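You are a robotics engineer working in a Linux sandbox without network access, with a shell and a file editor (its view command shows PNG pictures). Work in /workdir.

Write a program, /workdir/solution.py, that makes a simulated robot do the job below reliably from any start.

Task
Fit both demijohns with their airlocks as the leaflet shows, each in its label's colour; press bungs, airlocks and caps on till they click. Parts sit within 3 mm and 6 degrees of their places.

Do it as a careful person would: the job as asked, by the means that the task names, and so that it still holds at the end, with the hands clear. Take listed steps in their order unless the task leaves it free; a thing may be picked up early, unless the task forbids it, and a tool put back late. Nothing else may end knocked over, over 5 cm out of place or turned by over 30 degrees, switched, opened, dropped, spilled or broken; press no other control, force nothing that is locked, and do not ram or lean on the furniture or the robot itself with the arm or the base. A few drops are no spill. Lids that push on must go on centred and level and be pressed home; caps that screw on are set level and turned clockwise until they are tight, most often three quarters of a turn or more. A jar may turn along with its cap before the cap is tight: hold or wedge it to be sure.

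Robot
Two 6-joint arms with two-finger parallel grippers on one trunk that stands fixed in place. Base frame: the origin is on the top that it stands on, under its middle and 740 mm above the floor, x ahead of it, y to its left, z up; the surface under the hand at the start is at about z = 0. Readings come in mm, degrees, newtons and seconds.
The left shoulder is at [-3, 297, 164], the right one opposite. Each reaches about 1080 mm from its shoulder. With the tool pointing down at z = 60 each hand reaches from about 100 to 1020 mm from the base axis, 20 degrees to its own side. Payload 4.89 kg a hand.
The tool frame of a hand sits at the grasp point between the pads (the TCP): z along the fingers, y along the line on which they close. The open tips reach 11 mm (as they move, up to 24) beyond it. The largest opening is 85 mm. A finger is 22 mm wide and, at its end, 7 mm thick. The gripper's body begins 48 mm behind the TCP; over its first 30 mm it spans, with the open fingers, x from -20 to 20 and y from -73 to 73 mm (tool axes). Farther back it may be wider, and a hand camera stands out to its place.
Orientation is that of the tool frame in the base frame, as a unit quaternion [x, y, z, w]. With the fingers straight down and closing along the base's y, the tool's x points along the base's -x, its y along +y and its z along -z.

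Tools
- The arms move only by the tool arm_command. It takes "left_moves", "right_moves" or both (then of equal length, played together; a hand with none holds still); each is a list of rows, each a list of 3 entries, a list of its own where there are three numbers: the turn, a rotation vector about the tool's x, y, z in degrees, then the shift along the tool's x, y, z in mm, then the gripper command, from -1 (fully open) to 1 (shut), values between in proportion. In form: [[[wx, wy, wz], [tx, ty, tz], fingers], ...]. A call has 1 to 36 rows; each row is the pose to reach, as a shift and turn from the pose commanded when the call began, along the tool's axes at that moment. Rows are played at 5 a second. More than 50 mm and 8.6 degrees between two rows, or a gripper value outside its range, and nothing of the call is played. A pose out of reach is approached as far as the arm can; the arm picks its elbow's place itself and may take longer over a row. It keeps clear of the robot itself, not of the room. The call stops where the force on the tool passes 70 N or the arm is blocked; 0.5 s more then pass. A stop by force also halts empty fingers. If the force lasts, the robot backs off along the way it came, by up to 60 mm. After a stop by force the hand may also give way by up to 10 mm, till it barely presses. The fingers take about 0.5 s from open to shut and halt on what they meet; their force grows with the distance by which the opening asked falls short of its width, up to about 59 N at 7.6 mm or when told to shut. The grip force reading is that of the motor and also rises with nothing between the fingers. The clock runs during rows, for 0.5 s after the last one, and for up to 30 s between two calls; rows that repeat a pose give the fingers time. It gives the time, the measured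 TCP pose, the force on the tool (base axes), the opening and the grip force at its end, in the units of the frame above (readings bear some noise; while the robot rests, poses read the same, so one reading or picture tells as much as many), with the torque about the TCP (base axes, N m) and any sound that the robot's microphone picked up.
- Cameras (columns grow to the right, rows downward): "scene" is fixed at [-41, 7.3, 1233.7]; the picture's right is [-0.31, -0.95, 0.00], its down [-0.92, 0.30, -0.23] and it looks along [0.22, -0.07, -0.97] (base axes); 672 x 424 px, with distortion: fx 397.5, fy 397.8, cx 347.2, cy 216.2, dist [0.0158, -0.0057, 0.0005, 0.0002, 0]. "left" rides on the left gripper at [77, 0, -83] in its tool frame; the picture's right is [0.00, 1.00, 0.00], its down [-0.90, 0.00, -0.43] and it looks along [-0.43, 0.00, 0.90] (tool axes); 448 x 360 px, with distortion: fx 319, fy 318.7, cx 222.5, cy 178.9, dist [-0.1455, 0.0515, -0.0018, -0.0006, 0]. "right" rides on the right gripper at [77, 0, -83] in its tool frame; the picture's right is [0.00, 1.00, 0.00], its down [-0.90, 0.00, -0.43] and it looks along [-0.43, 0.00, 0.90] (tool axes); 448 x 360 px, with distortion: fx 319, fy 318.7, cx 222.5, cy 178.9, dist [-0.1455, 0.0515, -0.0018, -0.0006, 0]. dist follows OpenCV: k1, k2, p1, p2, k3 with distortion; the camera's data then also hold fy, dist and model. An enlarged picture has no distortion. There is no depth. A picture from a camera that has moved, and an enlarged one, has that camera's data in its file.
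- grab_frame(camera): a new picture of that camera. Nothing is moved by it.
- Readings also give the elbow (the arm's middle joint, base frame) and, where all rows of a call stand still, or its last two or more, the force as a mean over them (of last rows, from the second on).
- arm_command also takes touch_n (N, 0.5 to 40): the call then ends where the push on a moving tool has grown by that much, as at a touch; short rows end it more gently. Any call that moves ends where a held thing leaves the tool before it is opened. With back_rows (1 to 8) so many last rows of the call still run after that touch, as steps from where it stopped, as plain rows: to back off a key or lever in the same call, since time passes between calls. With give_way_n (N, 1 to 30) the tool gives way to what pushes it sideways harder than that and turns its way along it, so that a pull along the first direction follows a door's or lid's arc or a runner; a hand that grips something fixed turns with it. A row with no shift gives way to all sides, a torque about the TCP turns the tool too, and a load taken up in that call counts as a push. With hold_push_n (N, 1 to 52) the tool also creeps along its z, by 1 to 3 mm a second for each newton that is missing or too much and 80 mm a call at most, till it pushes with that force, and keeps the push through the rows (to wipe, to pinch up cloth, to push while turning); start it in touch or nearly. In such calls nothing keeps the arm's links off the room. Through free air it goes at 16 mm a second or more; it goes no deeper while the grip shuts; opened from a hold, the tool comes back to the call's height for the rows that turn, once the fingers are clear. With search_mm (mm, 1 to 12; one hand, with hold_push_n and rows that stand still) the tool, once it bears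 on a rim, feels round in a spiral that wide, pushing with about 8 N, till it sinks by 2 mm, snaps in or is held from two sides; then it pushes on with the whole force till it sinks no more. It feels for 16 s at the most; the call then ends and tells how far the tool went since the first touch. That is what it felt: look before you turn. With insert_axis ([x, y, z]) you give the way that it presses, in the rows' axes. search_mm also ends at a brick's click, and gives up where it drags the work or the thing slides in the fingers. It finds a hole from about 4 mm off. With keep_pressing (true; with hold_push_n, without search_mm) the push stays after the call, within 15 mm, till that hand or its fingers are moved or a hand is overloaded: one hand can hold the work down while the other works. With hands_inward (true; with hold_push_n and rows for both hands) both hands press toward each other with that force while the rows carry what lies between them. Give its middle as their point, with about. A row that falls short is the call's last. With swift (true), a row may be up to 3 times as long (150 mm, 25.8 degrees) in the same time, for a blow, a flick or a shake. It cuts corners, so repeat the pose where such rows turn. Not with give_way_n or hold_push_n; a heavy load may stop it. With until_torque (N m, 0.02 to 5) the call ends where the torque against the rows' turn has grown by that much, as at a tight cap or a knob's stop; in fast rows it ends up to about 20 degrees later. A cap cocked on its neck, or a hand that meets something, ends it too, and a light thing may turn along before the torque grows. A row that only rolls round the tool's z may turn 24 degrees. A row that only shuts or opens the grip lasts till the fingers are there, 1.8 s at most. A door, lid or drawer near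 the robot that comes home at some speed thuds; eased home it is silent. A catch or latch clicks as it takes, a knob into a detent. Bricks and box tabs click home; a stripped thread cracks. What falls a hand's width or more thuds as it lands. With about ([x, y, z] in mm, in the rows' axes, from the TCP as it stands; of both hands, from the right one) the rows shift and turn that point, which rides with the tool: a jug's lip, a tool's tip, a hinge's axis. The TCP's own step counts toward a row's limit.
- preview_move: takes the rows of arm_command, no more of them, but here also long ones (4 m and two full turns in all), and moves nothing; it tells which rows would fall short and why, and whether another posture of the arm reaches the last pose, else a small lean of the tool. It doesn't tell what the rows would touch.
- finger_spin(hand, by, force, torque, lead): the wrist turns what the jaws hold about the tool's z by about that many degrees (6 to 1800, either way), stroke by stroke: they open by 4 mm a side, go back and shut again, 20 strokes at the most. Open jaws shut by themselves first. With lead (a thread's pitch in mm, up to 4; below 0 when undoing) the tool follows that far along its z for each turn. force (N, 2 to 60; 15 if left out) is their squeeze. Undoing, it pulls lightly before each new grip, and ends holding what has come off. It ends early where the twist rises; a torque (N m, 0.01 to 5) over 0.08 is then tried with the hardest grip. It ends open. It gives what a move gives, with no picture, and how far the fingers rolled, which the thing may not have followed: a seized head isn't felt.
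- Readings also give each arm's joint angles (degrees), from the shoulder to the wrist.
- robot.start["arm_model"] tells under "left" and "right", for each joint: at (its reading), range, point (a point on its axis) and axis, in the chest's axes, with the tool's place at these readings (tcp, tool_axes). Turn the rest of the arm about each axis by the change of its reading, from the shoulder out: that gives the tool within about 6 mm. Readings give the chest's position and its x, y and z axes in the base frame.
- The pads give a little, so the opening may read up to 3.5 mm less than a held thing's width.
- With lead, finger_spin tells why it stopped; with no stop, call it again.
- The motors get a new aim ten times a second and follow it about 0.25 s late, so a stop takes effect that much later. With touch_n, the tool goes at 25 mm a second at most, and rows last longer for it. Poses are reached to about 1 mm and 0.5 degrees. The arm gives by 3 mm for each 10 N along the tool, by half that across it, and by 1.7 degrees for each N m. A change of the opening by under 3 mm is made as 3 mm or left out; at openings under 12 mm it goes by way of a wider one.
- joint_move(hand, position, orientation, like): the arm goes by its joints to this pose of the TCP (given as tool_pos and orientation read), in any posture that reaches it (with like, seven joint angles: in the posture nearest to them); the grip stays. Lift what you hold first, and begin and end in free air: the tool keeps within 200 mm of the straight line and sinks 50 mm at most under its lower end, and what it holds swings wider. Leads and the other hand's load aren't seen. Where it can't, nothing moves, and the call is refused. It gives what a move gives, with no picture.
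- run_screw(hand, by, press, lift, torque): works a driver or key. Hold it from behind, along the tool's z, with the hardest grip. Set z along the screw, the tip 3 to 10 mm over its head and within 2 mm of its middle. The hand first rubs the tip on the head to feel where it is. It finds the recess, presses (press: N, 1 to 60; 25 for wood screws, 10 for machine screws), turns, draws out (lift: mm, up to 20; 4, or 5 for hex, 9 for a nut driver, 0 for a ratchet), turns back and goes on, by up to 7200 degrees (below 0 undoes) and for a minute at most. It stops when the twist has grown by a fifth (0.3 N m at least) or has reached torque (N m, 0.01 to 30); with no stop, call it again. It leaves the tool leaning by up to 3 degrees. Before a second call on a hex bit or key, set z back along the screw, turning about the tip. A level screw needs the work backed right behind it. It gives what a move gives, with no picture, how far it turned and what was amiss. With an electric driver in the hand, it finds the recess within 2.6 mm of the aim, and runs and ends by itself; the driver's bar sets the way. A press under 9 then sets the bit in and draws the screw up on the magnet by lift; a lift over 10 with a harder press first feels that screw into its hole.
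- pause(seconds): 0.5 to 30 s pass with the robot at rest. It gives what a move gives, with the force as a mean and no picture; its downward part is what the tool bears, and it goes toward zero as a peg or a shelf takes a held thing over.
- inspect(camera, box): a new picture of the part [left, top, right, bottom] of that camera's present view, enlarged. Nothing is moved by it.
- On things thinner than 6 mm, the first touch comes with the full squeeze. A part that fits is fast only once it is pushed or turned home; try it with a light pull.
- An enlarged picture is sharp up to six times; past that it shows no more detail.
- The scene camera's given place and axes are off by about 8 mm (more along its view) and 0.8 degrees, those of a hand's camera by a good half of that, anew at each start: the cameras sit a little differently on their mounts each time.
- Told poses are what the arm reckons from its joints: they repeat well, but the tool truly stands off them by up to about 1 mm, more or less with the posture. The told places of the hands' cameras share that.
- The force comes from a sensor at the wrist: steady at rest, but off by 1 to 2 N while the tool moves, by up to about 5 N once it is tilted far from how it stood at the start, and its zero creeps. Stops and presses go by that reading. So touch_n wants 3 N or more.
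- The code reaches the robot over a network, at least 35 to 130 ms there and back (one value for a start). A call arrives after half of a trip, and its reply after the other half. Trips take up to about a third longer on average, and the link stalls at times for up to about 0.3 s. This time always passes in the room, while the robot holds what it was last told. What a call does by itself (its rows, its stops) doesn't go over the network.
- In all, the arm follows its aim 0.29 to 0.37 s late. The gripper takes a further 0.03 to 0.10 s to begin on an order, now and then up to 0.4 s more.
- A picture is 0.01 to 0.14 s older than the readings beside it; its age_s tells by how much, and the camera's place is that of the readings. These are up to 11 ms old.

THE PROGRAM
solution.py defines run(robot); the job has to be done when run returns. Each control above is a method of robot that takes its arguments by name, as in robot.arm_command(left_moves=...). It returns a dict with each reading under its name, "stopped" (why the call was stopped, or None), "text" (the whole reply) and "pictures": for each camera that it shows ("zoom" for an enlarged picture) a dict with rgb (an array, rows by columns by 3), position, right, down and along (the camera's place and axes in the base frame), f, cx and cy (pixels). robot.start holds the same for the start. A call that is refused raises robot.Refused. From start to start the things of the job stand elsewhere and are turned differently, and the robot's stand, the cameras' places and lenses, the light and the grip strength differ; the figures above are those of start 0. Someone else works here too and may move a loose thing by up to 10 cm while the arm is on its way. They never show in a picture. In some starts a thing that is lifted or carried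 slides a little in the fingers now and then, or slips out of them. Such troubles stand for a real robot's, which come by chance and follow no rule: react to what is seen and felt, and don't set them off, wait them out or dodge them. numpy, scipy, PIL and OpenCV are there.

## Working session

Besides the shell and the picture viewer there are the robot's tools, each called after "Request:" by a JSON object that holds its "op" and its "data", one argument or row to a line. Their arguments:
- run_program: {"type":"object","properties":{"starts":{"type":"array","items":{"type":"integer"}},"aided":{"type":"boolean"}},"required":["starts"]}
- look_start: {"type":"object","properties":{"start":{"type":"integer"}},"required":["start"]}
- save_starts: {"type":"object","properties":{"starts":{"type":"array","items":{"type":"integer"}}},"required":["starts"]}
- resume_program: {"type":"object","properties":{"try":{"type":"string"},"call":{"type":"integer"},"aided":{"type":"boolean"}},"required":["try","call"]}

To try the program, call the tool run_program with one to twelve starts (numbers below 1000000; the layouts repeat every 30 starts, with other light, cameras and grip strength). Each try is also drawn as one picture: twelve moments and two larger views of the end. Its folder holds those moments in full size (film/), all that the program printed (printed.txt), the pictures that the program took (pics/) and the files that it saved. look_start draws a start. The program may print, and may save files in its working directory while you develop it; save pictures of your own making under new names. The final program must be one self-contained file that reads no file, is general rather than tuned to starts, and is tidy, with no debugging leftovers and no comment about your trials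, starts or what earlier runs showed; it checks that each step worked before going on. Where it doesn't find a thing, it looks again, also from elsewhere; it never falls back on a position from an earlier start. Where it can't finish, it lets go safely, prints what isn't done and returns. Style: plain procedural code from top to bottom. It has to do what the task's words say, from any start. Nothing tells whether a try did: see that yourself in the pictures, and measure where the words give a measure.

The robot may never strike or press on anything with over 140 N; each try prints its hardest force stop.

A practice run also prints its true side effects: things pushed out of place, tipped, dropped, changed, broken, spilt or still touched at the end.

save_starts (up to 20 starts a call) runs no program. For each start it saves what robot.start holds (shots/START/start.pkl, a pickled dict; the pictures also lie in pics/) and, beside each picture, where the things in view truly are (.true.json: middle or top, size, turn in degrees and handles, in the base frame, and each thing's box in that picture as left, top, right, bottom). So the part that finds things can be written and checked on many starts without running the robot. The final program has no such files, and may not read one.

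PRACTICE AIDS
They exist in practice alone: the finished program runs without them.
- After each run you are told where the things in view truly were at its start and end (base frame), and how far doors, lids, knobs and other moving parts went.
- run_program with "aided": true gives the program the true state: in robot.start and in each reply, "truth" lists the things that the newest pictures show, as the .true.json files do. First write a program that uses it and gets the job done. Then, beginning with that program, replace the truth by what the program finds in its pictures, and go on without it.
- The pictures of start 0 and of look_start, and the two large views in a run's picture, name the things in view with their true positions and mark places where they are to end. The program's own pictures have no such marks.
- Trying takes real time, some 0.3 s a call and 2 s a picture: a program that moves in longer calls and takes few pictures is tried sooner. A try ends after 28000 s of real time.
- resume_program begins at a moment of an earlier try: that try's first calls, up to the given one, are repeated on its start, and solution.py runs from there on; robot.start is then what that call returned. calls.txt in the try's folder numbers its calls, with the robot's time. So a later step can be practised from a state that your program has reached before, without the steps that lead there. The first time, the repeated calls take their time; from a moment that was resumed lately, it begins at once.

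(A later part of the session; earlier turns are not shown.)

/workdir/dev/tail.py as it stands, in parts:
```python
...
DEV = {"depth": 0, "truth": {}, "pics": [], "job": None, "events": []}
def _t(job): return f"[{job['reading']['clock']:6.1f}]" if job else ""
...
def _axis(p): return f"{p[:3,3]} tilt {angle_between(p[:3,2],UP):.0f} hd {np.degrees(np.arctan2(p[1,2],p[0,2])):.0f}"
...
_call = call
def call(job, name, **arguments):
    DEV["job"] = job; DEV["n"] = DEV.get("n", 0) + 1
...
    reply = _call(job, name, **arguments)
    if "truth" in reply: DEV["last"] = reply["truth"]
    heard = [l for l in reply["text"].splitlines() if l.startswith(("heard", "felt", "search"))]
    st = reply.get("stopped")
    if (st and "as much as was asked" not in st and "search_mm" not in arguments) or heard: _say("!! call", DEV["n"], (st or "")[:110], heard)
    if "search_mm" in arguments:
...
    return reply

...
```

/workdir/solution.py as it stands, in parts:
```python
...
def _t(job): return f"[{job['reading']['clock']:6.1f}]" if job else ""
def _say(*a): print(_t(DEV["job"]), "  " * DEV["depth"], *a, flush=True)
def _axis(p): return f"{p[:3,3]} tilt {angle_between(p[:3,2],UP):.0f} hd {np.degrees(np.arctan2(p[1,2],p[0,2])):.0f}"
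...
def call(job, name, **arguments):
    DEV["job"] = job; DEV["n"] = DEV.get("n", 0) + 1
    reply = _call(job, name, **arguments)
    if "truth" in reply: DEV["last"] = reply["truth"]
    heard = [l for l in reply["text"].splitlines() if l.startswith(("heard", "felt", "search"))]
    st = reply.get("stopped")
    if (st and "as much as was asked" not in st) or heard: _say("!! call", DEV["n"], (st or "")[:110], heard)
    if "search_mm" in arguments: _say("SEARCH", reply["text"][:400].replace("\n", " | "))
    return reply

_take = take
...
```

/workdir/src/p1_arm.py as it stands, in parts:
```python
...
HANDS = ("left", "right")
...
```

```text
truly, at the start (base frame, mm): bubble cup middle [221.0, 90.0, 18.0], turned -120.0 degrees; bubble cup middle [284.0, 300.0, 18.0], turned -71.0 degrees; red bung middle [294.0, 368.0, 15.0], turned 158.0 degrees; red airlock middle [128.0, -67.0, 18.0], turned 25.0 degrees; red airlock cap middle [446.0, -394.0, 6.0], turned -40.0 degrees; green bung middle [118.0, 167.0, 15.0], turned -139.0 degrees; green airlock middle [190.0, -160.0, 18.0], turned 4.0 degrees; green airlock cap middle [295.0, -419.0, 6.0], turned -104.0 degrees; airlock leaflet middle [632.0, 348.0, 133.0], turned -73.0 degrees; bung block middle [310.0, 190.0, 10.0], turned -90.0 degrees; airlock block middle [310.0, -330.0, 14.0], turned -90.0 degrees
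truly, at the end (base frame, mm): bubble cup middle [320.0, 14.0, 241.0], turned -134.0 degrees; bubble cup middle [320.0, -156.0, 241.0], turned -119.0 degrees; red bung middle [320.0, 15.0, 197.0], turned 127.0 degrees; red airlock middle [320.0, 15.0, 229.0], turned 138.0 degrees; red airlock cap middle [320.0, 15.0, 266.0], turned 20.0 degrees; green bung middle [320.0, -155.0, 197.0], turned -147.0 degrees; green airlock middle [320.0, -155.0, 229.0], turned -74.0 degrees; green airlock cap middle [320.0, -155.0, 266.0], turned -116.0 degrees
[ 0.   0.  18.5] pitch 0.0 open 62 lean 0 park -35.0 #197 cpu 0.5
[ 469.8]      still_there True [ 447.6 -393.8    6. ] tilt 0 hd 0 m 0.95/1502 err [1.6 0.2 0. ] Ttilt 0 #200 cpu 0.0
[ 475.4]      still_there True [ 447.1 -393.8    6. ] tilt 0 hd 0 m 0.95/1479 err [1.1 0.2 0. ] Ttilt 0 #202 cpu 0.0
[ 479.7]      grip_seen [ 1.   0.  18.6] pitch 0.2 -> [ 1.   0.  18.6] pitch 0.2 w (41.5, 36.3) m 0.93/1384 tilt 1 err [ 0.6 -0.3  0.1] Ttilt 0 #205 cpu 0.0
[ 483.7]      grip_seen [ 1.   0.  18.6] pitch 0.2 -> [ 1.   0.  18.6] pitch 0.2 w (41.5, 36.3) m 0.94/1386 tilt 0 err [ 0.5  0.2 -0.4] Ttilt 0 #207 cpu 0.0
[ 490.9]      lower above 1.1 w 41.5 F [0.0, -0.1, 1.3] #210 cpu 0.0
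[ 500.7]      lower above 0.9 w 20.4 F [0.4, 0.3, 1.3] #215 cpu 0.0
[ 506.4]      !! call 218  ['heard: snap']
[ 508.1]    press_home True #219 cpu 0.0
[ 508.1]  fit === red cap True #219 cpu 0.8
[ 508.1]  fit > green cap
[ 508.1]    choose_plan right cost 7.9 direct True grip [-3.  0. 20.] pitch 15.0 open 62 lean 15 park -35.0 #219 cpu 0.9
[ 513.1]      still_there True [ 296.6 -419.4    6. ] tilt 0 hd 0 m 0.93/1461 err [ 1.6 -0.4  0. ] Ttilt 0 #221 cpu 0.0
[ 518.7]      still_there True [ 296.7 -419.7    6. ] tilt 0 hd 0 m 0.90/1563 err [ 1.7 -0.7  0. ] Ttilt 0 #223 cpu 0.0
[ 523.0]      grip_seen [-3.9 -0.  19.9] pitch 15.0 -> [-3.9 -0.  19.9] pitch 15.0 w (40.8, 35.3) m 0.92/1468 tilt 0 err [ 1.1 -0.6  0.2] Ttilt 0 #226 cpu 0.0
[ 526.2]      grip_seen [-3.9 -0.  19.9] pitch 15.0 -> [-3.9 -0.  19.9] pitch 15.0 w (40.8, 35.4) m 0.94/1469 tilt 0 err [ 0.6 -0.7  0. ] Ttilt 0 #228 cpu 0.0
[ 533.1]      lower above 5.9 w 40.8 F [1.1, -0.8, 0.7] #231 cpu 0.0
[ 537.7]      !! call 232 stopped in row 3 (right hand): it sank and bears again, or is held from two sides; the commanded pose is now t []
[ 537.7]      SEARCH clock: 537.7 | left_tool_pos: [387.2, 487.3, 452.5] | left_orientation: [-0.302, 0.953, 0.002, -0.001] | left_contact_force: [0.4, 0.0, -0.1] | left_mean force: [0.47, 0.21, -0.22] | left_wrist_torque: [0.03, 0.05, 0.0] | left_grip_width: 85.2 | left_finger_force: 0.1 | left_joint angles: [-35.1, -22.3, 0.0, 91.8, 69.6, 90.2, 0.0] | left_elbow: [-68.0, 322.1, 557.0] | right_tool_pos: [321.3, -157.5, 287.4] | right_orie
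[ 547.8]      lower above 0.7 w 19.9 F [0.0, -0.2, 1.7] #237 cpu 0.0
[ 553.5]      !! call 240  ['heard: snap']
[ 555.1]    press_home True #241 cpu 0.0
[ 555.1]  fit === green cap True #241 cpu 1.2
Both demijohns are fitted.
calls 242 pics 68 cpu 28 clock 558.3

start 7: the program ran to its end; ended at 657 s after 273 calls; force stops 1, the hardest at 70 N; side effects: none; picture: runs/022_start7/film.png
truly, at the start (base frame, mm): bubble cup middle [406.0, 362.0, 18.0], turned -166.0 degrees; bubble cup middle [397.0, 161.0, 18.0], turned 76.0 degrees; red bung middle [458.0, 137.0, 15.0], turned -56.0 degrees; red airlock middle [415.0, -101.0, 21.0], turned 54.0 degrees; red airlock cap middle [348.0, -416.0, 6.0], turned -128.0 degrees; green bung middle [265.0, 327.0, 15.0], turned 24.0 degrees; green airlock middle [491.0, -384.0, 18.0], turned 141.0 degrees; green airlock cap middle [147.0, -245.0, 6.0], turned 138.0 degrees; airlock leaflet middle [626.0, 362.0, 133.0], turned -84.0 degrees
truly, at the end (base frame, mm): bubble cup middle [320.0, -104.0, 241.0], turned 136.0 degrees; bubble cup middle [320.0, 65.0, 241.0], turned 63.0 degrees; red bung middle [320.0, 65.0, 197.0], turned -52.0 degrees; red airlock middle [320.0, 65.0, 229.0], turned -170.0 degrees; green bung middle [320.0, -105.0, 197.0], turned 67.0 degrees; green airlock middle [320.0, -105.0, 229.0], turned -35.0 degrees; green airlock cap middle [320.0, -105.0, 266.0], turned -132.0 degrees
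u 0.0
[ 558.1]      grip_seen [-0.5 -0.  18.2] pitch -0.0 -> [-0.5 -0.  18.2] pitch -0.0 w (40.9, 32.6) m 0.93/1381 tilt 0 err [ 0.7 -0.1 -0.2] Ttilt 0 #237 cpu 0.0
[ 565.2]      lower above 6.0 w 40.9 F [3.1, 1.6, 1.1] #240 cpu 0.0
[ 571.1]      !! call 241 stopped in row 3 (right hand): it sank and bears again, or is held from two sides; the commanded pose is now t []
[ 571.1]      SEARCH clock: 571.1 | left_tool_pos: [387.4, 487.4, 452.9] | left_orientation: [-0.302, 0.953, 0.001, 0.001] | left_contact_force: [0.7, 0.0, -0.4] | left_mean force: [0.68, 0.03, -0.51] | left_wrist_torque: [0.0, 0.08, 0.0] | left_grip_width: 85.1 | left_finger_force: 0.0 | left_joint angles: [-35.2, -22.4, 0.0, 91.8, 69.7, 90.1, 0.0] | left_elbow: [-68.1, 321.1, 557.1] | right_tool_pos: [320.2, 65.3, 285.6] | right_orientat
[ 581.0]      lower above 1.1 w 19.9 F [0.9, 1.3, 1.0] #246 cpu 0.0
[ 586.8]      !! call 249  ['heard: snap']
[ 588.6]    press_home True #250 cpu 0.0
[ 588.6]  fit === red cap True #250 cpu 0.8
[ 588.6]  fit > green cap
[ 588.6]    choose_plan right cost 10.3 direct True grip [ 3.  0. 20.] pitch -15.0 open 62 lean 15 park -35.0 #250 cpu 0.8
[ 595.4]      still_there True [ 147.3 -246.7    6. ] tilt 0 hd 0 m 0.89/1554 err [ 0.3 -1.7  0. ] Ttilt 0 #252 cpu 0.0
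[ 601.0]      still_there True [ 147.3 -246.5    6. ] tilt 0 hd 0 m 0.57/1336 err [ 0.3 -1.5  0. ] Ttilt 0 #254 cpu 0.0
[ 605.5]      grip_seen [ 3.1 -0.  19.9] pitch -14.9 -> [ 3.1 -0.  19.9] pitch -14.9 w (40.9, 31.7) m 0.29/1239 tilt 0 err [-0.7 -0.7 -0.1] Ttilt 0 #257 cpu 0.0
[ 610.2]      grip_seen [ 3.1 -0.  19.9] pitch -14.9 -> [ 3.1 -0.  19.9] pitch -14.9 w (40.9, 32.2) m 0.92/1240 tilt 0 err [ 0.9 -0.7  0.6] Ttilt 1 #259 cpu 0.0
[ 617.2]      lower above 5.7 w 40.9 F [2.5, -1.0, -0.4] #262 cpu 0.0
[ 635.0]      SEARCH clock: 635.0 | left_tool_pos: [387.4, 487.4, 452.8] | left_orientation: [-0.302, 0.953, 0.001, 0.001] | left_contact_force: [0.7, 0.0, -0.6] | left_mean force: [0.69, 0.03, -0.62] | left_wrist_torque: [-0.01, 0.08, 0.0] | left_grip_width: 85.1 | left_finger_force: 0.1 | left_joint angles: [-35.2, -22.4, 0.0, 91.8, 69.7, 90.1, 0.0] | left_elbow: [-68.1, 321.1, 557.1] | right_tool_pos: [318.6, -105.8, 287.7] | right_orie
[ 646.0]      lower above 1.0 w 19.9 F [1.1, 1.0, 1.3] #268 cpu 0.0
[ 651.8]      !! call 271  ['heard: snap']
[ 653.6]    press_home True #272 cpu 0.0
[ 653.6]  fit === green cap True #272 cpu 1.1
Both demijohns are fitted.
calls 273 pics 81 cpu 32 clock 657.1

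start 8: the program ran to its end; ended at 3959 s after 1602 calls; force stops 2, the hardest at 85 N; side effects: none; picture: runs/022_start8/film.png
truly, at the start (base frame, mm): bubble cup middle [271.0, 298.0, 18.0], turned 88.0 degrees; bubble cup middle [400.0, 261.0, 18.0], turned 97.0 degrees; red bung middle [115.0, 281.0, 15.0], turned -54.0 degrees; red airlock middle [156.0, -237.0, 18.0], turned -83.0 degrees; red airlock cap middle [443.0, -401.0, 6.0], turned 128.0 degrees; green bung middle [192.0, -108.0, 15.0], turned 83.0 degrees; green airlock middle [280.0, -261.0, 18.0], turned -174.0 degrees; green airlock cap middle [221.0, -451.0, 6.0], turned 34.0 degrees; airlock leaflet middle [578.0, 214.0, 133.0], turned -86.0 degrees; bung block middle [310.0, 190.0, 10.0], turned -90.0 degrees
truly, at the end (base frame, mm): bubble cup middle [271.0, 298.0, 18.0], turned 88.0 degrees; bubble cup middle [320.0, 15.0, 241.0], turned 89.0 degrees; red bung middle [320.0, 15.0, 197.0], turned -179.0 degrees; red airlock middle [320.0, 15.0, 229.0], turned 42.0 degrees; red airlock cap middle [500.0, -300.0, 6.0], turned -168.0 degrees; green bung middle [320.0, -155.0, 197.0], turned 97.0 degrees; green airlock middle [320.0, -155.0, 229.0], turned -82.0 degrees; green airlock cap middle [221.0, -451.0, 6.0], turned 34.0 degrees
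.5] pitch 0.1 w (40.8, 28.0) m 0.86/1378 tilt 1 err [ 0.7  0.9 -0.1] Ttilt 179 #1575 cpu 0.0
[3866.3]      lower above 7.8 w 40.8 F [0.2, -1.4, 0.8] #1578 cpu 0.0
[3883.6]      SEARCH clock: 3883.6 | left_tool_pos: [390.2, 486.8, 450.3] | left_orientation: [-0.301, 0.954, -0.001, -0.001] | left_contact_force: [-0.8, -1.4, 0.5] | left_mean force: [-0.99, -1.35, 0.62] | left_wrist_torque: [0.19, -0.11, 0.0] | left_grip_width: 85.2 | left_finger_force: 0.0 | left_joint angles: [-35.0, -21.9, 0.0, 91.8, 69.8, 89.9, 0.0] | left_elbow: [-66.0, 322.8, 558.1] | right_tool_pos: [318.7, 11.4, 292.2] | right_o
[3887.0]      grip_seen [-0.2  0.  18.5] pitch 0.1 -> [-0.2  0.  18.5] pitch 0.1 w (40.8, 27.2) m 0.82/1381 tilt 0 err [ 0.3  0.3 -0.4] Ttilt 180 #1582 cpu 0.0
[3893.7]      lower above 7.7 w 40.8 F [0.3, -1.5, 0.8] #1585 cpu 0.0
[3911.0]      SEARCH clock: 3911.0 | left_tool_pos: [390.2, 486.8, 450.3] | left_orientation: [-0.301, 0.954, -0.001, -0.001] | left_contact_force: [-0.7, -1.2, 0.7] | left_mean force: [-0.79, -1.16, 0.64] | left_wrist_torque: [0.17, -0.11, 0.0] | left_grip_width: 85.2 | left_finger_force: 0.1 | left_joint angles: [-35.0, -21.9, 0.0, 91.8, 69.8, 89.9, 0.0] | left_elbow: [-66.0, 322.8, 558.1] | right_tool_pos: [325.9, 12.9, 292.2] | right_o
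[3914.4]      grip_seen [-0.2  0.  18.5] pitch 0.1 -> [-0.2  0.  18.5] pitch 0.1 w (40.8, 27.5) m 0.84/1379 tilt 0 err [ 0.8  0.2 -0.5] Ttilt 180 #1589 cpu 0.0
[3921.1]      lower above 7.9 w 40.8 F [0.4, -0.8, 1.1] #1592 cpu 0.0
[3938.4]      SEARCH clock: 3938.4 | left_tool_pos: [390.2, 486.8, 450.3] | left_orientation: [-0.301, 0.954, -0.001, -0.001] | left_contact_force: [-1.0, -1.0, 0.6] | left_mean force: [-0.74, -1.01, 0.57] | left_wrist_torque: [0.15, -0.16, 0.0] | left_grip_width: 85.2 | left_finger_force: 0.1 | left_joint angles: [-35.0, -21.9, 0.0, 91.8, 69.8, 89.9, 0.0] | left_elbow: [-66.0, 322.8, 558.1] | right_tool_pos: [325.9, 14.0, 292.0] | right_o
[3940.3]    set_on_seat False #1594 cpu 0.3
[3940.3]    put_down > 
[3943.8]      grip_seen [-0.2  0.  18.5] pitch 0.1 -> [-0.2  0.  18.5] pitch 0.1 w (40.8, 27.3) m 0.89/1382 tilt 0 err [1.  0.2 0.1] Ttilt 180 #1596 cpu 0.0
[3951.9]      lower above -0.2 w 40.8 F [-0.1, -1.2, 0.8] #1599 cpu 0.0
[3956.0]    put_down done #1601 cpu 0.1
[3956.0]  fit === red cap False #1601 cpu 207.0
Not done: airlock on the green demijohn, cup on the green demijohn, cap on the red demijohn, cap on the green demijohn
calls 1602 pics 594 cpu 311 clock 3959.3

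start 9: the program ran to its end; ended at 540 s after 235 calls; force stops 0; side effects: none; picture: runs/022_start9/film.png
truly, at the start (base frame, mm): bubble cup middle [243.0, 220.0, 18.0], turned 107.0 degrees; bubble cup middle [336.0, 480.0, 18.0], turned -161.0 degrees; red bung middle [143.0, 213.0, 15.0], turned 37.0 degrees; red airlock middle [291.0, -334.0, 18.0], turned -11.0 degrees; red airlock cap middle [490.0, -236.0, 6.0], turned 12.0 degrees; green bung middle [435.0, 352.0, 15.0], turned 59.0 degrees; green airlock middle [450.0, -176.0, 18.0], turned -178.0 degrees; green airlock cap middle [72.0, -184.0, 6.0], turned 136.0 degrees; airlock leaflet middle [615.0, 384.0, 133.0], turned -101.0 degrees; airlock block middle [310.0, -230.0, 14.0], turned -90.0 degrees
truly, at the end (base frame, mm): bubble cup middle [321.0, 116.0, 241.0], turned 96.0 degrees; bubble cup middle [319.0, -55.0, 241.0], turned 104.0 degrees; red bung middle [320.0, 115.0, 197.0], turned 57.0 degrees; red airlock middle [320.0, 115.0, 229.0], turned -119.0 degrees; red airlock cap middle [320.0, 115.0, 266.0], turned 29.0 degrees; green bung middle [320.0, -55.0, 197.0], turned -4.0 degrees; green airlock middle [320.0, -55.0, 229.0], turned -135.0 degrees; green airlock cap middle [320.0, -55.0, 266.0], turned 124.0 degrees; airlock leaflet middle [615.0, 384.0, 133.0], turned -101.0 degrees
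 [ 0.   0.  18.5] pitch 0.0 open 62 lean 0 park -35.0 #191 cpu 0.4
[ 446.7]      still_there True [ 490.1 -235.6    6. ] tilt 0 hd 0 m 0.94/1498 err [0.1 0.4 0. ] Ttilt 0 #193 cpu 0.0
[ 452.4]      still_there True [ 489.7 -235.6    6. ] tilt 0 hd 0 m 0.91/1485 err [-0.3  0.4  0. ] Ttilt 0 #195 cpu 0.0
[ 456.8]      grip_seen [ 1.3  0.  19.6] pitch 0.0 -> [ 1.3  0.  19.6] pitch 0.0 w (41.6, 27.8) m 0.92/1396 tilt 0 err [ 0.3  0.1 -0.6] Ttilt 0 #198 cpu 0.0
[ 460.7]      grip_seen [ 1.3  0.  19.6] pitch 0.0 -> [ 1.3  0.  19.6] pitch 0.0 w (41.6, 28.0) m 0.94/1395 tilt 0 err [ 0.5  0.2 -0.2] Ttilt 0 #200 cpu 0.0
[ 468.0]      lower above 1.2 w 41.6 F [0.2, 0.5, 1.6] #203 cpu 0.0
[ 477.9]      lower above 0.8 w 19.6 F [0.5, 1.6, 2.4] #208 cpu 0.0
[ 481.8]      !! call 210  ['heard: snap']
[ 483.5]    press_home True #211 cpu 0.0
[ 483.5]  fit === red cap True #211 cpu 0.6
[ 483.5]  fit > green cap
[ 483.5]    choose_plan right cost 7.9 direct True grip [-3.  0. 20.] pitch 15.0 open 62 lean 15 park -35.0 #211 cpu 0.8
[ 492.0]      still_there True [  71.7 -183.1    6. ] tilt 0 hd 0 m 0.96/1463 err [-0.3  0.9  0. ] Ttilt 0 #214 cpu 0.0
[ 497.7]      still_there True [  71.5 -183.3    6. ] tilt 0 hd 0 m 0.94/1576 err [-0.5  0.7  0. ] Ttilt 0 #216 cpu 0.0
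[ 502.5]      grip_seen [-3.3 -0.  20.5] pitch 15.0 -> [-3.3 -0.  20.5] pitch 15.0 w (41.6, 28.5) m 0.92/1499 tilt 0 err [ 0.4  0.4 -0.1] Ttilt 0 #219 cpu 0.0
[ 505.8]      grip_seen [-3.3 -0.  20.5] pitch 15.0 -> [-3.3 -0.  20.5] pitch 15.0 w (41.6, 28.5) m 0.93/1502 tilt 0 err [0.4 0.9 0.4] Ttilt 0 #221 cpu 0.0
[ 512.8]      lower above 5.6 w 41.6 F [0.6, -0.9, -0.1] #224 cpu 0.0
[ 518.0]      !! call 225 stopped in row 3 (right hand): it sank and bears again, or is held from two sides; the commanded pose is now t []
[ 518.0]      SEARCH clock: 518.0 | left_tool_pos: [391.8, 486.9, 449.6] | left_orientation: [-0.298, 0.955, -0.002, 0.0] | left_contact_force: [-0.1, 1.1, 0.2] | left_mean force: [0.08, 1.11, 0.63] | left_wrist_torque: [-0.15, -0.03, 0.02] | left_grip_width: 19.6 | left_finger_force: 0.0 | left_joint angles: [-34.9, -21.9, 0.0, 92.0, 70.1, 89.8, -0.2] | left_elbow: [-66.0, 324.2, 558.0] | right_tool_pos: [322.6, -54.4, 288.1] | right_orie
[ 528.3]      lower above 1.0 w 20.4 F [0.5, 0.1, 0.6] #230 cpu 0.0
[ 534.1]      !! call 233  ['heard: snap']
[ 535.8]    press_home True #234 cpu 0.0
[ 535.8]  fit === green cap True #234 cpu 1.1
Both demijohns are fitted.
calls 235 pics 66 cpu 27 clock 539.6

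start 10: the program ran to its end; ended at 404 s after 201 calls; force stops 0; side effects: none; picture: runs/022_start10/film.png
truly, at the start (base frame, mm): bubble cup middle [210.0, 110.0, 18.0], turned -74.0 degrees; bubble cup middle [167.0, 278.0, 18.0], turned -49.0 degrees; red bung middle [288.0, 313.0, 15.0], turned -63.0 degrees; red airlock cap middle [502.0, -120.0, 6.0], turned 60.0 degrees; green bung middle [466.0, 4.0, 15.0], turned -101.0 degrees; green airlock middle [199.0, -216.0, 18.0], turned 12.0 degrees; green airlock cap middle [438.0, -329.0, 6.0], turned -165.0 degrees; airlock leaflet middle [565.0, 365.0, 133.0], turned -102.0 degrees; airlock block middle [310.0, -330.0, 14.0], turned -90.0 degrees; bung block middle [310.0, 190.0, 10.0], turned -90.0 degrees
truly, at the end (base frame, mm): bubble cup middle [210.0, 110.0, 18.0], turned -74.0 degrees; bubble cup middle [167.0, 278.0, 18.0], turned -49.0 degrees; red bung middle [320.0, 15.0, 197.0], turned -111.0 degrees; red airlock middle [71.0, -286.0, 18.0], turned -84.0 degrees; red airlock cap middle [502.0, -120.0, 6.0], turned 60.0 degrees; green bung middle [320.0, -155.0, 197.0], turned -127.0 degrees; green airlock middle [199.0, -216.0, 18.0], turned 12.0 degrees; green airlock cap middle [438.0, -329.0, 6.0], turned -165.0 degrees; airlock block middle [310.0, -330.0, 14.0], turned -90.0 degrees
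 missing [('airlock', 'red')] #198 cpu 23.9
[ 374.0]  fit === red airlock False #198 cpu 30.0
[ 374.0]  fit > green airlock
[ 374.0]    choose_plan right cost 26.9 direct True grip [22.5  0.  11. ] pitch -105.0 open 56 lean 21 park -35.0 #198 cpu 0.5
[ 374.0]      travel FAILED left [-35. -22.  92.  70.  90.   0.] from [ 76.7  24.6 104.9 159.1  86.3  -6.6] #198 cpu 1.4
[ 374.0]      travel FAILED left [-35. -22.  92.  70.  90.   0.] from [ 76.7  24.6 104.9 159.1  86.3  -6.6] #198 cpu 1.4
[ 374.0]      travel FAILED left [-35. -22.  92.  70.  90.   0.] from [ 76.7  24.6 104.9 159.1  86.3  -6.6] #198 cpu 1.4
[ 374.0]      travel FAILED left [-35. -22.  92.  70.  90.   0.] from [ 76.7  24.6 104.9 159.1  86.3  -6.6] #198 cpu 1.4
[ 374.0]    look_at NONE [ 320.7 -154.1  212. ] #198 cpu 5.6
[ 374.0]      travel FAILED left [-35. -22.  92.  70.  90.   0.] from [ 76.7  24.6 104.9 159.1  86.3  -6.6] #198 cpu 1.4
[ 374.0]      travel FAILED left [-35. -22.  92.  70.  90.   0.] from [ 76.7  24.6 104.9 159.1  86.3  -6.6] #198 cpu 1.4
[ 374.0]      travel FAILED left [-35. -22.  92.  70.  90.   0.] from [ 76.7  24.6 104.9 159.1  86.3  -6.6] #198 cpu 1.5
[ 374.0]      travel FAILED left [-35. -22.  92.  70.  90.   0.] from [ 76.7  24.6 104.9 159.1  86.3  -6.6] #198 cpu 1.6
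[ 374.0]    look_at NONE [ 320.7 -154.1  212. ] #198 cpu 5.9
[ 374.0]      travel FAILED left [-35. -22.  92.  70.  90.   0.] from [ 76.7  24.6 104.9 159.1  86.3  -6.6] #198 cpu 1.5
[ 374.0]      travel FAILED left [-35. -22.  92.  70.  90.   0.] from [ 76.7  24.6 104.9 159.1  86.3  -6.6] #198 cpu 1.5
[ 374.0]      travel FAILED left [-35. -22.  92.  70.  90.   0.] from [ 76.7  24.6 104.9 159.1  86.3  -6.6] #198 cpu 1.5
[ 374.0]      travel FAILED left [-35. -22.  92.  70.  90.   0.] from [ 76.7  24.6 104.9 159.1  86.3  -6.6] #198 cpu 1.5
[ 374.0]    look_at NONE [ 320.7 -154.1  212. ] #198 cpu 6.0
[ 374.0]  fit === green airlock False #198 cpu 18.1
[ 374.0]  travel FAILED left [-35. -22.  92.  70.  90.   0.] from [ 76.7  24.6 104.9 159.1  86.3  -6.6] #198 cpu 1.5
[ 403.5]  travel FAILED right [-35. -22.  92.  70.  90.   0.] from [-61.1 -21.3  72.9  51.7  89.9   0.3] #201 cpu 0.0
[ 403.5]  travel FAILED left [-35. -22.  92.  70.  90.   0.] from [ 76.7  24.6 104.9 159.1  86.3  -6.6] #201 cpu 1.5
Not done: airlock on the red demijohn, airlock on the green demijohn, cup on the red demijohn, cup on the green demijohn, cap on the red demijohn, cap on the green demijohn
calls 201 pics 47 cpu 74 clock 403.5

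start 11: the program ran to its end; ended at 593 s after 244 calls; force stops 0; side effects: none; picture: runs/022_start11/film.png
truly, at the start (base frame, mm): bubble cup middle [209.0, 169.0, 18.0], turned 125.0 degrees; bubble cup middle [202.0, 278.0, 18.0], turned -149.0 degrees; red bung middle [186.0, 102.0, 15.0], turned 116.0 degrees; red airlock middle [193.0, -41.0, 18.0], turned 108.0 degrees; red airlock cap middle [144.0, -203.0, 6.0], turned -106.0 degrees; green bung middle [384.0, 339.0, 15.0], turned 131.0 degrees; green airlock middle [315.0, -507.0, 18.0], turned 38.0 degrees; green airlock cap middle [432.0, -197.0, 6.0], turned -150.0 degrees; airlock block middle [310.0, -330.0, 14.0], turned -90.0 degrees
truly, at the end (base frame, mm): bubble cup middle [320.0, 14.0, 241.0], turned 130.0 degrees; bubble cup middle [319.0, -155.0, 241.0], turned 16.0 degrees; red bung middle [320.0, 15.0, 197.0], turned 101.0 degrees; red airlock middle [320.0, 15.0, 229.0], turned -20.0 degrees; red airlock cap middle [320.0, 15.0, 266.0], turned 157.0 degrees; green bung middle [320.0, -155.0, 197.0], turned 73.0 degrees; green airlock middle [320.0, -155.0, 229.0], turned -150.0 degrees; green airlock cap middle [320.0, -155.0, 266.0], turned -137.0 degrees; airlock leaflet middle [568.0, 378.0, 133.0], turned -92.0 degrees
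3] Ttilt 0 #208 cpu 0.0
[ 505.6]      lower above 6.2 w 41.2 F [0.3, -2.6, -0.3] #211 cpu 0.0
[ 513.4]      !! call 212 stopped in row 3 (right hand): it sank and bears again, or is held from two sides; the commanded pose is now t []
[ 513.4]      SEARCH clock: 513.4 | left_tool_pos: [389.3, 488.1, 447.8] | left_orientation: [-0.301, 0.954, -0.002, 0.001] | left_contact_force: [1.5, -0.3, -0.3] | left_mean force: [1.86, 0.07, -0.45] | left_wrist_torque: [0.05, 0.21, -0.03] | left_grip_width: 85.2 | left_finger_force: 0.0 | left_joint angles: [-35.3, -22.3, 0.0, 92.5, 70.3, 89.8, -0.3] | left_elbow: [-67.1, 321.0, 556.9] | right_tool_pos: [320.9, 11.6, 287.8] | right_or
[ 523.6]      lower above 1.3 w 20.0 F [0.1, 0.1, 1.1] #217 cpu 0.0
[ 529.4]      !! call 220  ['heard: snap']
[ 531.1]    press_home True #221 cpu 0.0
[ 531.1]  fit === red cap True #221 cpu 1.3
[ 531.1]  fit > green cap
[ 531.1]    choose_plan right cost 7.9 direct True grip [ 3.  0. 20.] pitch -15.0 open 62 lean 15 park -35.0 #221 cpu 1.2
[ 540.1]      still_there True [ 431.3 -196.9    6. ] tilt 0 hd 0 m 0.82/1528 err [-0.7  0.1  0. ] Ttilt 0 #223 cpu 0.0
[ 545.6]      still_there True [ 430.4 -197.     6. ] tilt 0 hd 0 m 0.94/1337 err [-1.6  0.   0. ] Ttilt 0 #225 cpu 0.0
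[ 550.6]      grip_seen [ 2.3  0.  20.9] pitch -15.1 -> [ 2.3  0.  20.9] pitch -15.1 w (41.6, 62.1) m 0.98/1259 tilt 0 err [-0.9  0.3 -0.2] Ttilt 1 #228 cpu 0.0
[ 554.2]      grip_seen [ 2.3  0.  20.9] pitch -15.1 -> [ 2.3  0.  20.9] pitch -15.1 w (41.6, 61.7) m 0.95/1259 tilt 0 err [-1.4  0.2  0.6] Ttilt 0 #230 cpu 0.0
[ 561.0]      lower above 7.2 w 41.6 F [0.1, -0.7, 0.0] #233 cpu 0.0
[ 567.9]      !! call 234 stopped in row 3 (right hand): it sank and bears again, or is held from two sides; the commanded pose is now t []
[ 567.9]      SEARCH clock: 567.9 | left_tool_pos: [389.3, 488.1, 447.8] | left_orientation: [-0.301, 0.954, -0.002, 0.001] | left_contact_force: [2.3, 0.4, -0.6] | left_mean force: [1.93, 0.12, -0.44] | left_wrist_torque: [-0.05, 0.32, -0.03] | left_grip_width: 85.2 | left_finger_force: 0.0 | left_joint angles: [-35.3, -22.3, 0.0, 92.5, 70.3, 89.8, -0.3] | left_elbow: [-67.1, 321.0, 556.9] | right_tool_pos: [321.3, -154.9, 288.3] | right_
[ 578.0]      lower above 1.1 w 20.4 F [0.9, -0.1, 0.6] #239 cpu 0.0
[ 583.9]      !! call 242  ['heard: snap']
[ 585.6]    press_home True #243 cpu 0.0
[ 585.6]  fit === green cap True #243 cpu 1.5
Both demijohns are fitted.
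calls 244 pics 68 cpu 28 clock 593.0
```

```bash
cd /workdir; python - <<'EOF'
s=open('dev/tail.py').read()
s=s.replace('''def _say(*a): print(_t(DEV["job"]), "  " * DEV["depth"], *a, flush=True)''','''_LOG = open("log.txt", "w")
def _say(*a): print(_t(DEV["job"]), " " * DEV["depth"], *a, file=_LOG, flush=True)''')
s=s.replace('''    if "search_mm" in arguments: _say("SEARCH", reply["text"][:400].replace("\\n", " | "))
''','''    if "search_mm" in arguments:
        h = "left" if "left_moves" in arguments else "right"
        _say("SEARCH", np.array(reply[h + "_tool_pos"]) - p0[h], (st or "")[30:70])
''')
s=s.replace('''    reply = _call(job, name, **arguments)
''','''    p0 = {h: np.array(job["reading"][h + "_tool_pos"]) for h in HANDS}
    reply = _call(job, name, **arguments)
''')
s=s.replace('''    if (st and "as much as was asked" not in st) or heard''','''    if (st and "as much as was asked" not in st and "search_mm" not in arguments) or heard''')
open('dev/tail.py','w').write(s)
EOF
for s in 4 10; do echo == $s; grep -v "still_there True\|circles_centre\|SEARCH" runs/022_start$s/printed.txt | cut -c1-190 | awk '/airlock/{f=1} f' | grep -v "grip_seen\|lower above\|press_home\|snap" | head -42; done
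```

```text
== 4
[  79.6]  recognise red airlock [ 449.  -175.2   18.2] tilt 90 hd -19 m [88. 84.] err [ 0.  -1.2  0.2] Ttilt 90 #35 cpu 0.7
[  88.6]  recognise green airlock [ 340.9 -165.7   18.2] tilt 90 hd -0 m [86. 86.] err [-0.1  0.3  0.2] Ttilt 90 #39 cpu 0.9
[ 100.7]  recognise green bung [272.  392.4  15.1] tilt 0 hd 0 m [93. 92.] err [-0.  -0.6  0.1] Ttilt 0 #43 cpu 0.6
[ 110.1]  recognise red bung [409.5 430.5  15.1] tilt 0 hd 0 m [95. 97.] err [0.5 0.5 0.1] Ttilt 0 #47 cpu 0.5
[ 120.5]  recognise red cap [ 318.2 -323.2    6. ] tilt 0 hd 0 m [84. 91.] err [ 0.2 -0.2  0. ] Ttilt 0 #51 cpu 0.6
[ 131.8]  recognise None cup [184.8 211.8  18. ] tilt 0 hd 0 m [119.  76.] err [-1.2 -1.2  0. ] Ttilt 0 #55 cpu 0.7
[ 140.6]  recognise None cup [497.8 252.5  10.5] tilt 90 hd 96 m [136. 134.] err [44.8 -8.5 -7.5] Ttilt 0 #59 cpu 0.7
[ 140.6]  fit > red bung
[ 140.6]    choose_plan left cost 3.2 direct True grip [ 0.  0. 26.] pitch 0.0 open 62 lean 0 park -35.0 #59 cpu 0.6
[ 197.3]  fit === red bung True #85 cpu 1.1
[ 197.3]  fit > green bung
[ 197.3]    choose_plan left cost 7.6 direct True grip [-7.5  0.  26. ] pitch 15.0 open 62 lean 15 park -35.0 #85 cpu 0.7
[ 229.6]      !! call 100 stopped in row 3 (left hand): it sank and bears again, or is held from two sides; the commanded pose is now th []
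[ 245.3]  fit === green bung True #108 cpu 1.1
[ 245.3]  fit > red airlock
[ 245.3]    choose_plan right cost 4.8 direct True grip [18.   0.  33.5] pitch -45.0 open 56 lean 45 park -35.0 #108 cpu 0.3
[ 267.2]        !! call 117 stopped in row 5 (right hand): the held thing left the tool; the commanded pose is now the measured one []
[ 267.2]      follow SHORT [-23.    7.4 -54.9] [-0.1, -1.5, -0.4] #117 cpu 0.0
[ 267.2]    pick_up None #117 cpu 0.1
[ 267.2]    search > near [ 449.  -175.2   18.2] missing [('airlock', 'red')]
[ 280.9]      recognise red airlock [ 459.2 -183.9   18.2] tilt 90 hd -21 m [84. 95.] err [0.2 0.1 0.2] Ttilt 90 #125 cpu 0.7
[ 280.9]    search missing [] #125 cpu 1.8
[ 280.9]    choose_plan right cost 4.3 direct True grip [18.   0.  33.5] pitch -45.0 open 56 lean 45 park -35.0 #125 cpu 0.3
[ 314.0]      !! call 138 stopped in row 3 (right hand): it sank and bears again, or is held from two sides; the commanded pose is now t []
[ 336.3]      !! call 149 stopped in row 4 (right hand): the held thing left the tool; the commanded pose is now the measured one []
[ 336.3]  fit === red airlock True #149 cpu 2.9
[ 336.3]  fit > green airlock
[ 336.3]    choose_plan right cost 75.2 direct True grip [16.5  0.  42.5] pitch -45.0 open 41 lean 47 park -35.0 #149 cpu 1.2
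[ 349.3]      follow SHORT [ 0.2 -0.2  8.4] [0.4, -1.0, 0.9] #154 cpu 0.0
[ 352.2]    pick_up None #156 cpu 0.1
[ 352.2]    search > near [ 340.9 -165.7   18.2] missing [('airlock', 'green')]
[ 368.4]      recognise green airlock [ 341.1 -165.7   17.5] tilt 90 hd -0 m [90. 88.] err [ 0.1  0.3 -0.5] Ttilt 90 #164 cpu 0.8
[ 368.4]    search missing [] #164 cpu 2.4
[ 368.4]    choose_plan NONE #164 cpu 0.7
[ 368.4]    search > near [ 341.1 -165.7   17.5] missing [('airlock', 'green')]
[ 384.5]      recognise green airlock [ 340.3 -165.9   18.2] tilt 90 hd -0 m [86. 73.] err [-0.7  0.1  0.2] Ttilt 90 #172 cpu 0.6
[ 384.5]    search missing [] #172 cpu 1.6
[ 384.5]    choose_plan left cost 76.9 direct True grip [16.5  0.  42.5] pitch -45.0 open 41 lean 47 park -35.0 #172 cpu 1.1
[ 400.7]      follow SHORT [ 0.4 -0.2  7.7] [2.1, -0.2, 3.2] #176 cpu 0.0
[ 403.6]    pick_up None #178 cpu 0.2
[ 403.6]    search > near [ 340.3 -165.9   18.2] missing [('airlock', 'green')]
[ 417.7]      recognise green airlock [ 340.1 -166.4   17.7] tilt 91 hd -1 m [90. 88.] err [-0.9 -0.4 -0.3] Ttilt 90 #186 cpu 0.8
== 10
[  90.2]  recognise green airlock [ 198.9 -216.5   16.8] tilt 90 hd 12 m [99. 93.] err [-0.1 -0.5 -1.2] Ttilt 90 #39 cpu 0.9
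[ 100.2]  recognise red bung [288.  312.6  15.1] tilt 0 hd 0 m [96. 96.] err [ 0.  -0.4  0.1] Ttilt 0 #43 cpu 0.5
[ 110.6]  recognise red airlock [  70.3 -286.5   18.2] tilt 90 hd -85 m [93. 99.] err [-0.7 -0.5  0.2] Ttilt 90 #47 cpu 1.0
[ 124.1]  recognise green cap [ 438.8 -328.7    6. ] tilt 0 hd 0 m [84. 90.] err [0.8 0.3 0. ] Ttilt 0 #51 cpu 0.6
[ 133.7]  recognise None cup [210.3 110.2  18. ] tilt 0 hd 0 m [ 79. 143.] err [0.3 0.2 0. ] Ttilt 0 #55 cpu 0.8
[ 144.4]  recognise None cup [168.  277.5  18. ] tilt 0 hd 0 m [ 92. 133.] err [ 1.  -0.5  0. ] Ttilt 0 #59 cpu 0.6
[ 144.4]  fit > red bung
[ 144.4]    choose_plan left cost 7.1 direct True grip [ 0.  0. 26.] pitch 0.0 open 62 lean 0 park -35.0 #59 cpu 0.6
[ 184.0]      !! call 75 stopped in row 3 (left hand): it sank and bears again, or is held from two sides; the commanded pose is now th []
[ 200.6]  fit === red bung True #84 cpu 1.5
[ 200.6]  fit > green bung
[ 200.6]    choose_plan left cost 2.9 direct True grip [ 0.  0. 26.] pitch 0.0 open 62 lean 0 park -35.0 #84 cpu 0.9
[ 242.8]  fit === green bung True #106 cpu 1.3
[ 242.8]  fit > red airlock
[ 242.8]    choose_plan right cost 44.7 direct False grip [21.   0.  -5.5] pitch -135.0 open 56 lean 45 park -35.0 #106 cpu 1.8
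[ 260.9]      follow SHORT [-1.6 10.3 52.7] [-0.7, 1.7, 1.0] #112 cpu 0.0
[ 262.6]    pick_up None #114 cpu 0.1
[ 262.6]    search > near [  70.3 -286.5   18.2] missing [('airlock', 'red')]
[ 276.4]      recognise red airlock [  71.6 -286.5   18.2] tilt 90 hd -84 m [95. 92.] err [ 0.6 -0.5  0.2] Ttilt 90 #122 cpu 0.7
[ 276.4]    search missing [] #122 cpu 1.6
[ 276.4]    choose_plan left cost 48.9 direct False grip [22.5  0.   2. ] pitch -120.0 open 56 lean 30 park -100.0 #122 cpu 2.1
[ 296.6]      follow SHORT [-1.2  7.4 53.7] [1.8, 0.8, 0.6] #127 cpu 0.0
[ 298.6]    pick_up None #129 cpu 0.3
[ 298.6]    search > near [  71.6 -286.5   18.2] missing [('airlock', 'red')]
[ 302.6]        travel FAILED right [-35. -22.  92.  70.  90.   0.] from [-61.1 -21.3  72.9  51.7  89.9   0.3] #132 cpu 0.1
[ 305.1]        travel FAILED right [-35. -22.  92.  70.  90.   0.] from [-61.1 -21.3  72.9  51.7  89.9   0.3] #135 cpu 0.0
[ 307.7]        travel FAILED right [-35. -22.  92.  70.  90.   0.] from [-61.1 -21.3  72.9  51.7  89.9   0.3] #138 cpu 0.0
[ 310.2]        travel FAILED right [-35. -22.  92.  70.  90.   0.] from [-61.1 -21.3  72.9  51.7  89.9   0.3] #141 cpu 0.0
[ 310.2]      look_at NONE [  71.6 -286.5   20. ] #141 cpu 0.4
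[ 313.0]        travel FAILED right [-35. -22.  92.  70.  90.   0.] from [-61.1 -21.3  72.9  51.7  89.9   0.3] #144 cpu 0.0
[ 315.6]        travel FAILED right [-35. -22.  92.  70.  90.   0.] from [-61.1 -21.3  72.9  51.7  89.9   0.3] #147 cpu 0.0
[ 318.1]        travel FAILED right [-35. -22.  92.  70.  90.   0.] from [-61.1 -21.3  72.9  51.7  89.9   0.3] #150 cpu 0.0
[ 320.6]        travel FAILED right [-35. -22.  92.  70.  90.   0.] from [-61.1 -21.3  72.9  51.7  89.9   0.3] #153 cpu 0.0
[ 320.6]      look_at NONE [  71.6 -286.5   20. ] #153 cpu 0.4
[ 323.2]      travel FAILED right [-35. -22.  92.  70.  90.   0.] from [-61.1 -21.3  72.9  51.7  89.9   0.3] #156 cpu 0.0
[ 325.8]      travel FAILED right [-35. -22.  92.  70.  90.   0.] from [-61.1 -21.3  72.9  51.7  89.9   0.3] #159 cpu 0.0
[ 328.3]      travel FAILED right [-35. -22.  92.  70.  90.   0.] from [-61.1 -21.3  72.9  51.7  89.9   0.3] #162 cpu 0.0
[ 330.9]      travel FAILED right [-35. -22.  92.  70.  90.   0.] from [-61.1 -21.3  72.9  51.7  89.9   0.3] #165 cpu 0.0
[ 333.4]      travel FAILED right [-35. -22.  92.  70.  90.   0.] from [-61.1 -21.3  72.9  51.7  89.9   0.3] #168 cpu 0.0
[ 333.4]      travel FAILED left [-35. -22.  92.  70.  90.   0.] from [ 76.7  24.6 104.9 159.1  86.3  -6.6] #168 cpu 1.4
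[ 333.4]      travel FAILED left [-35. -22.  92.  70.  90.   0.] from [ 76.7  24.6 104.9 159.1  86.3  -6.6] #168 cpu 1.4
[ 333.4]      travel FAILED left [-35. -22.  92.  70.  90.   0.] from [ 76.7  24.6 104.9 159.1  86.3  -6.6] #168 cpu 1.5
```

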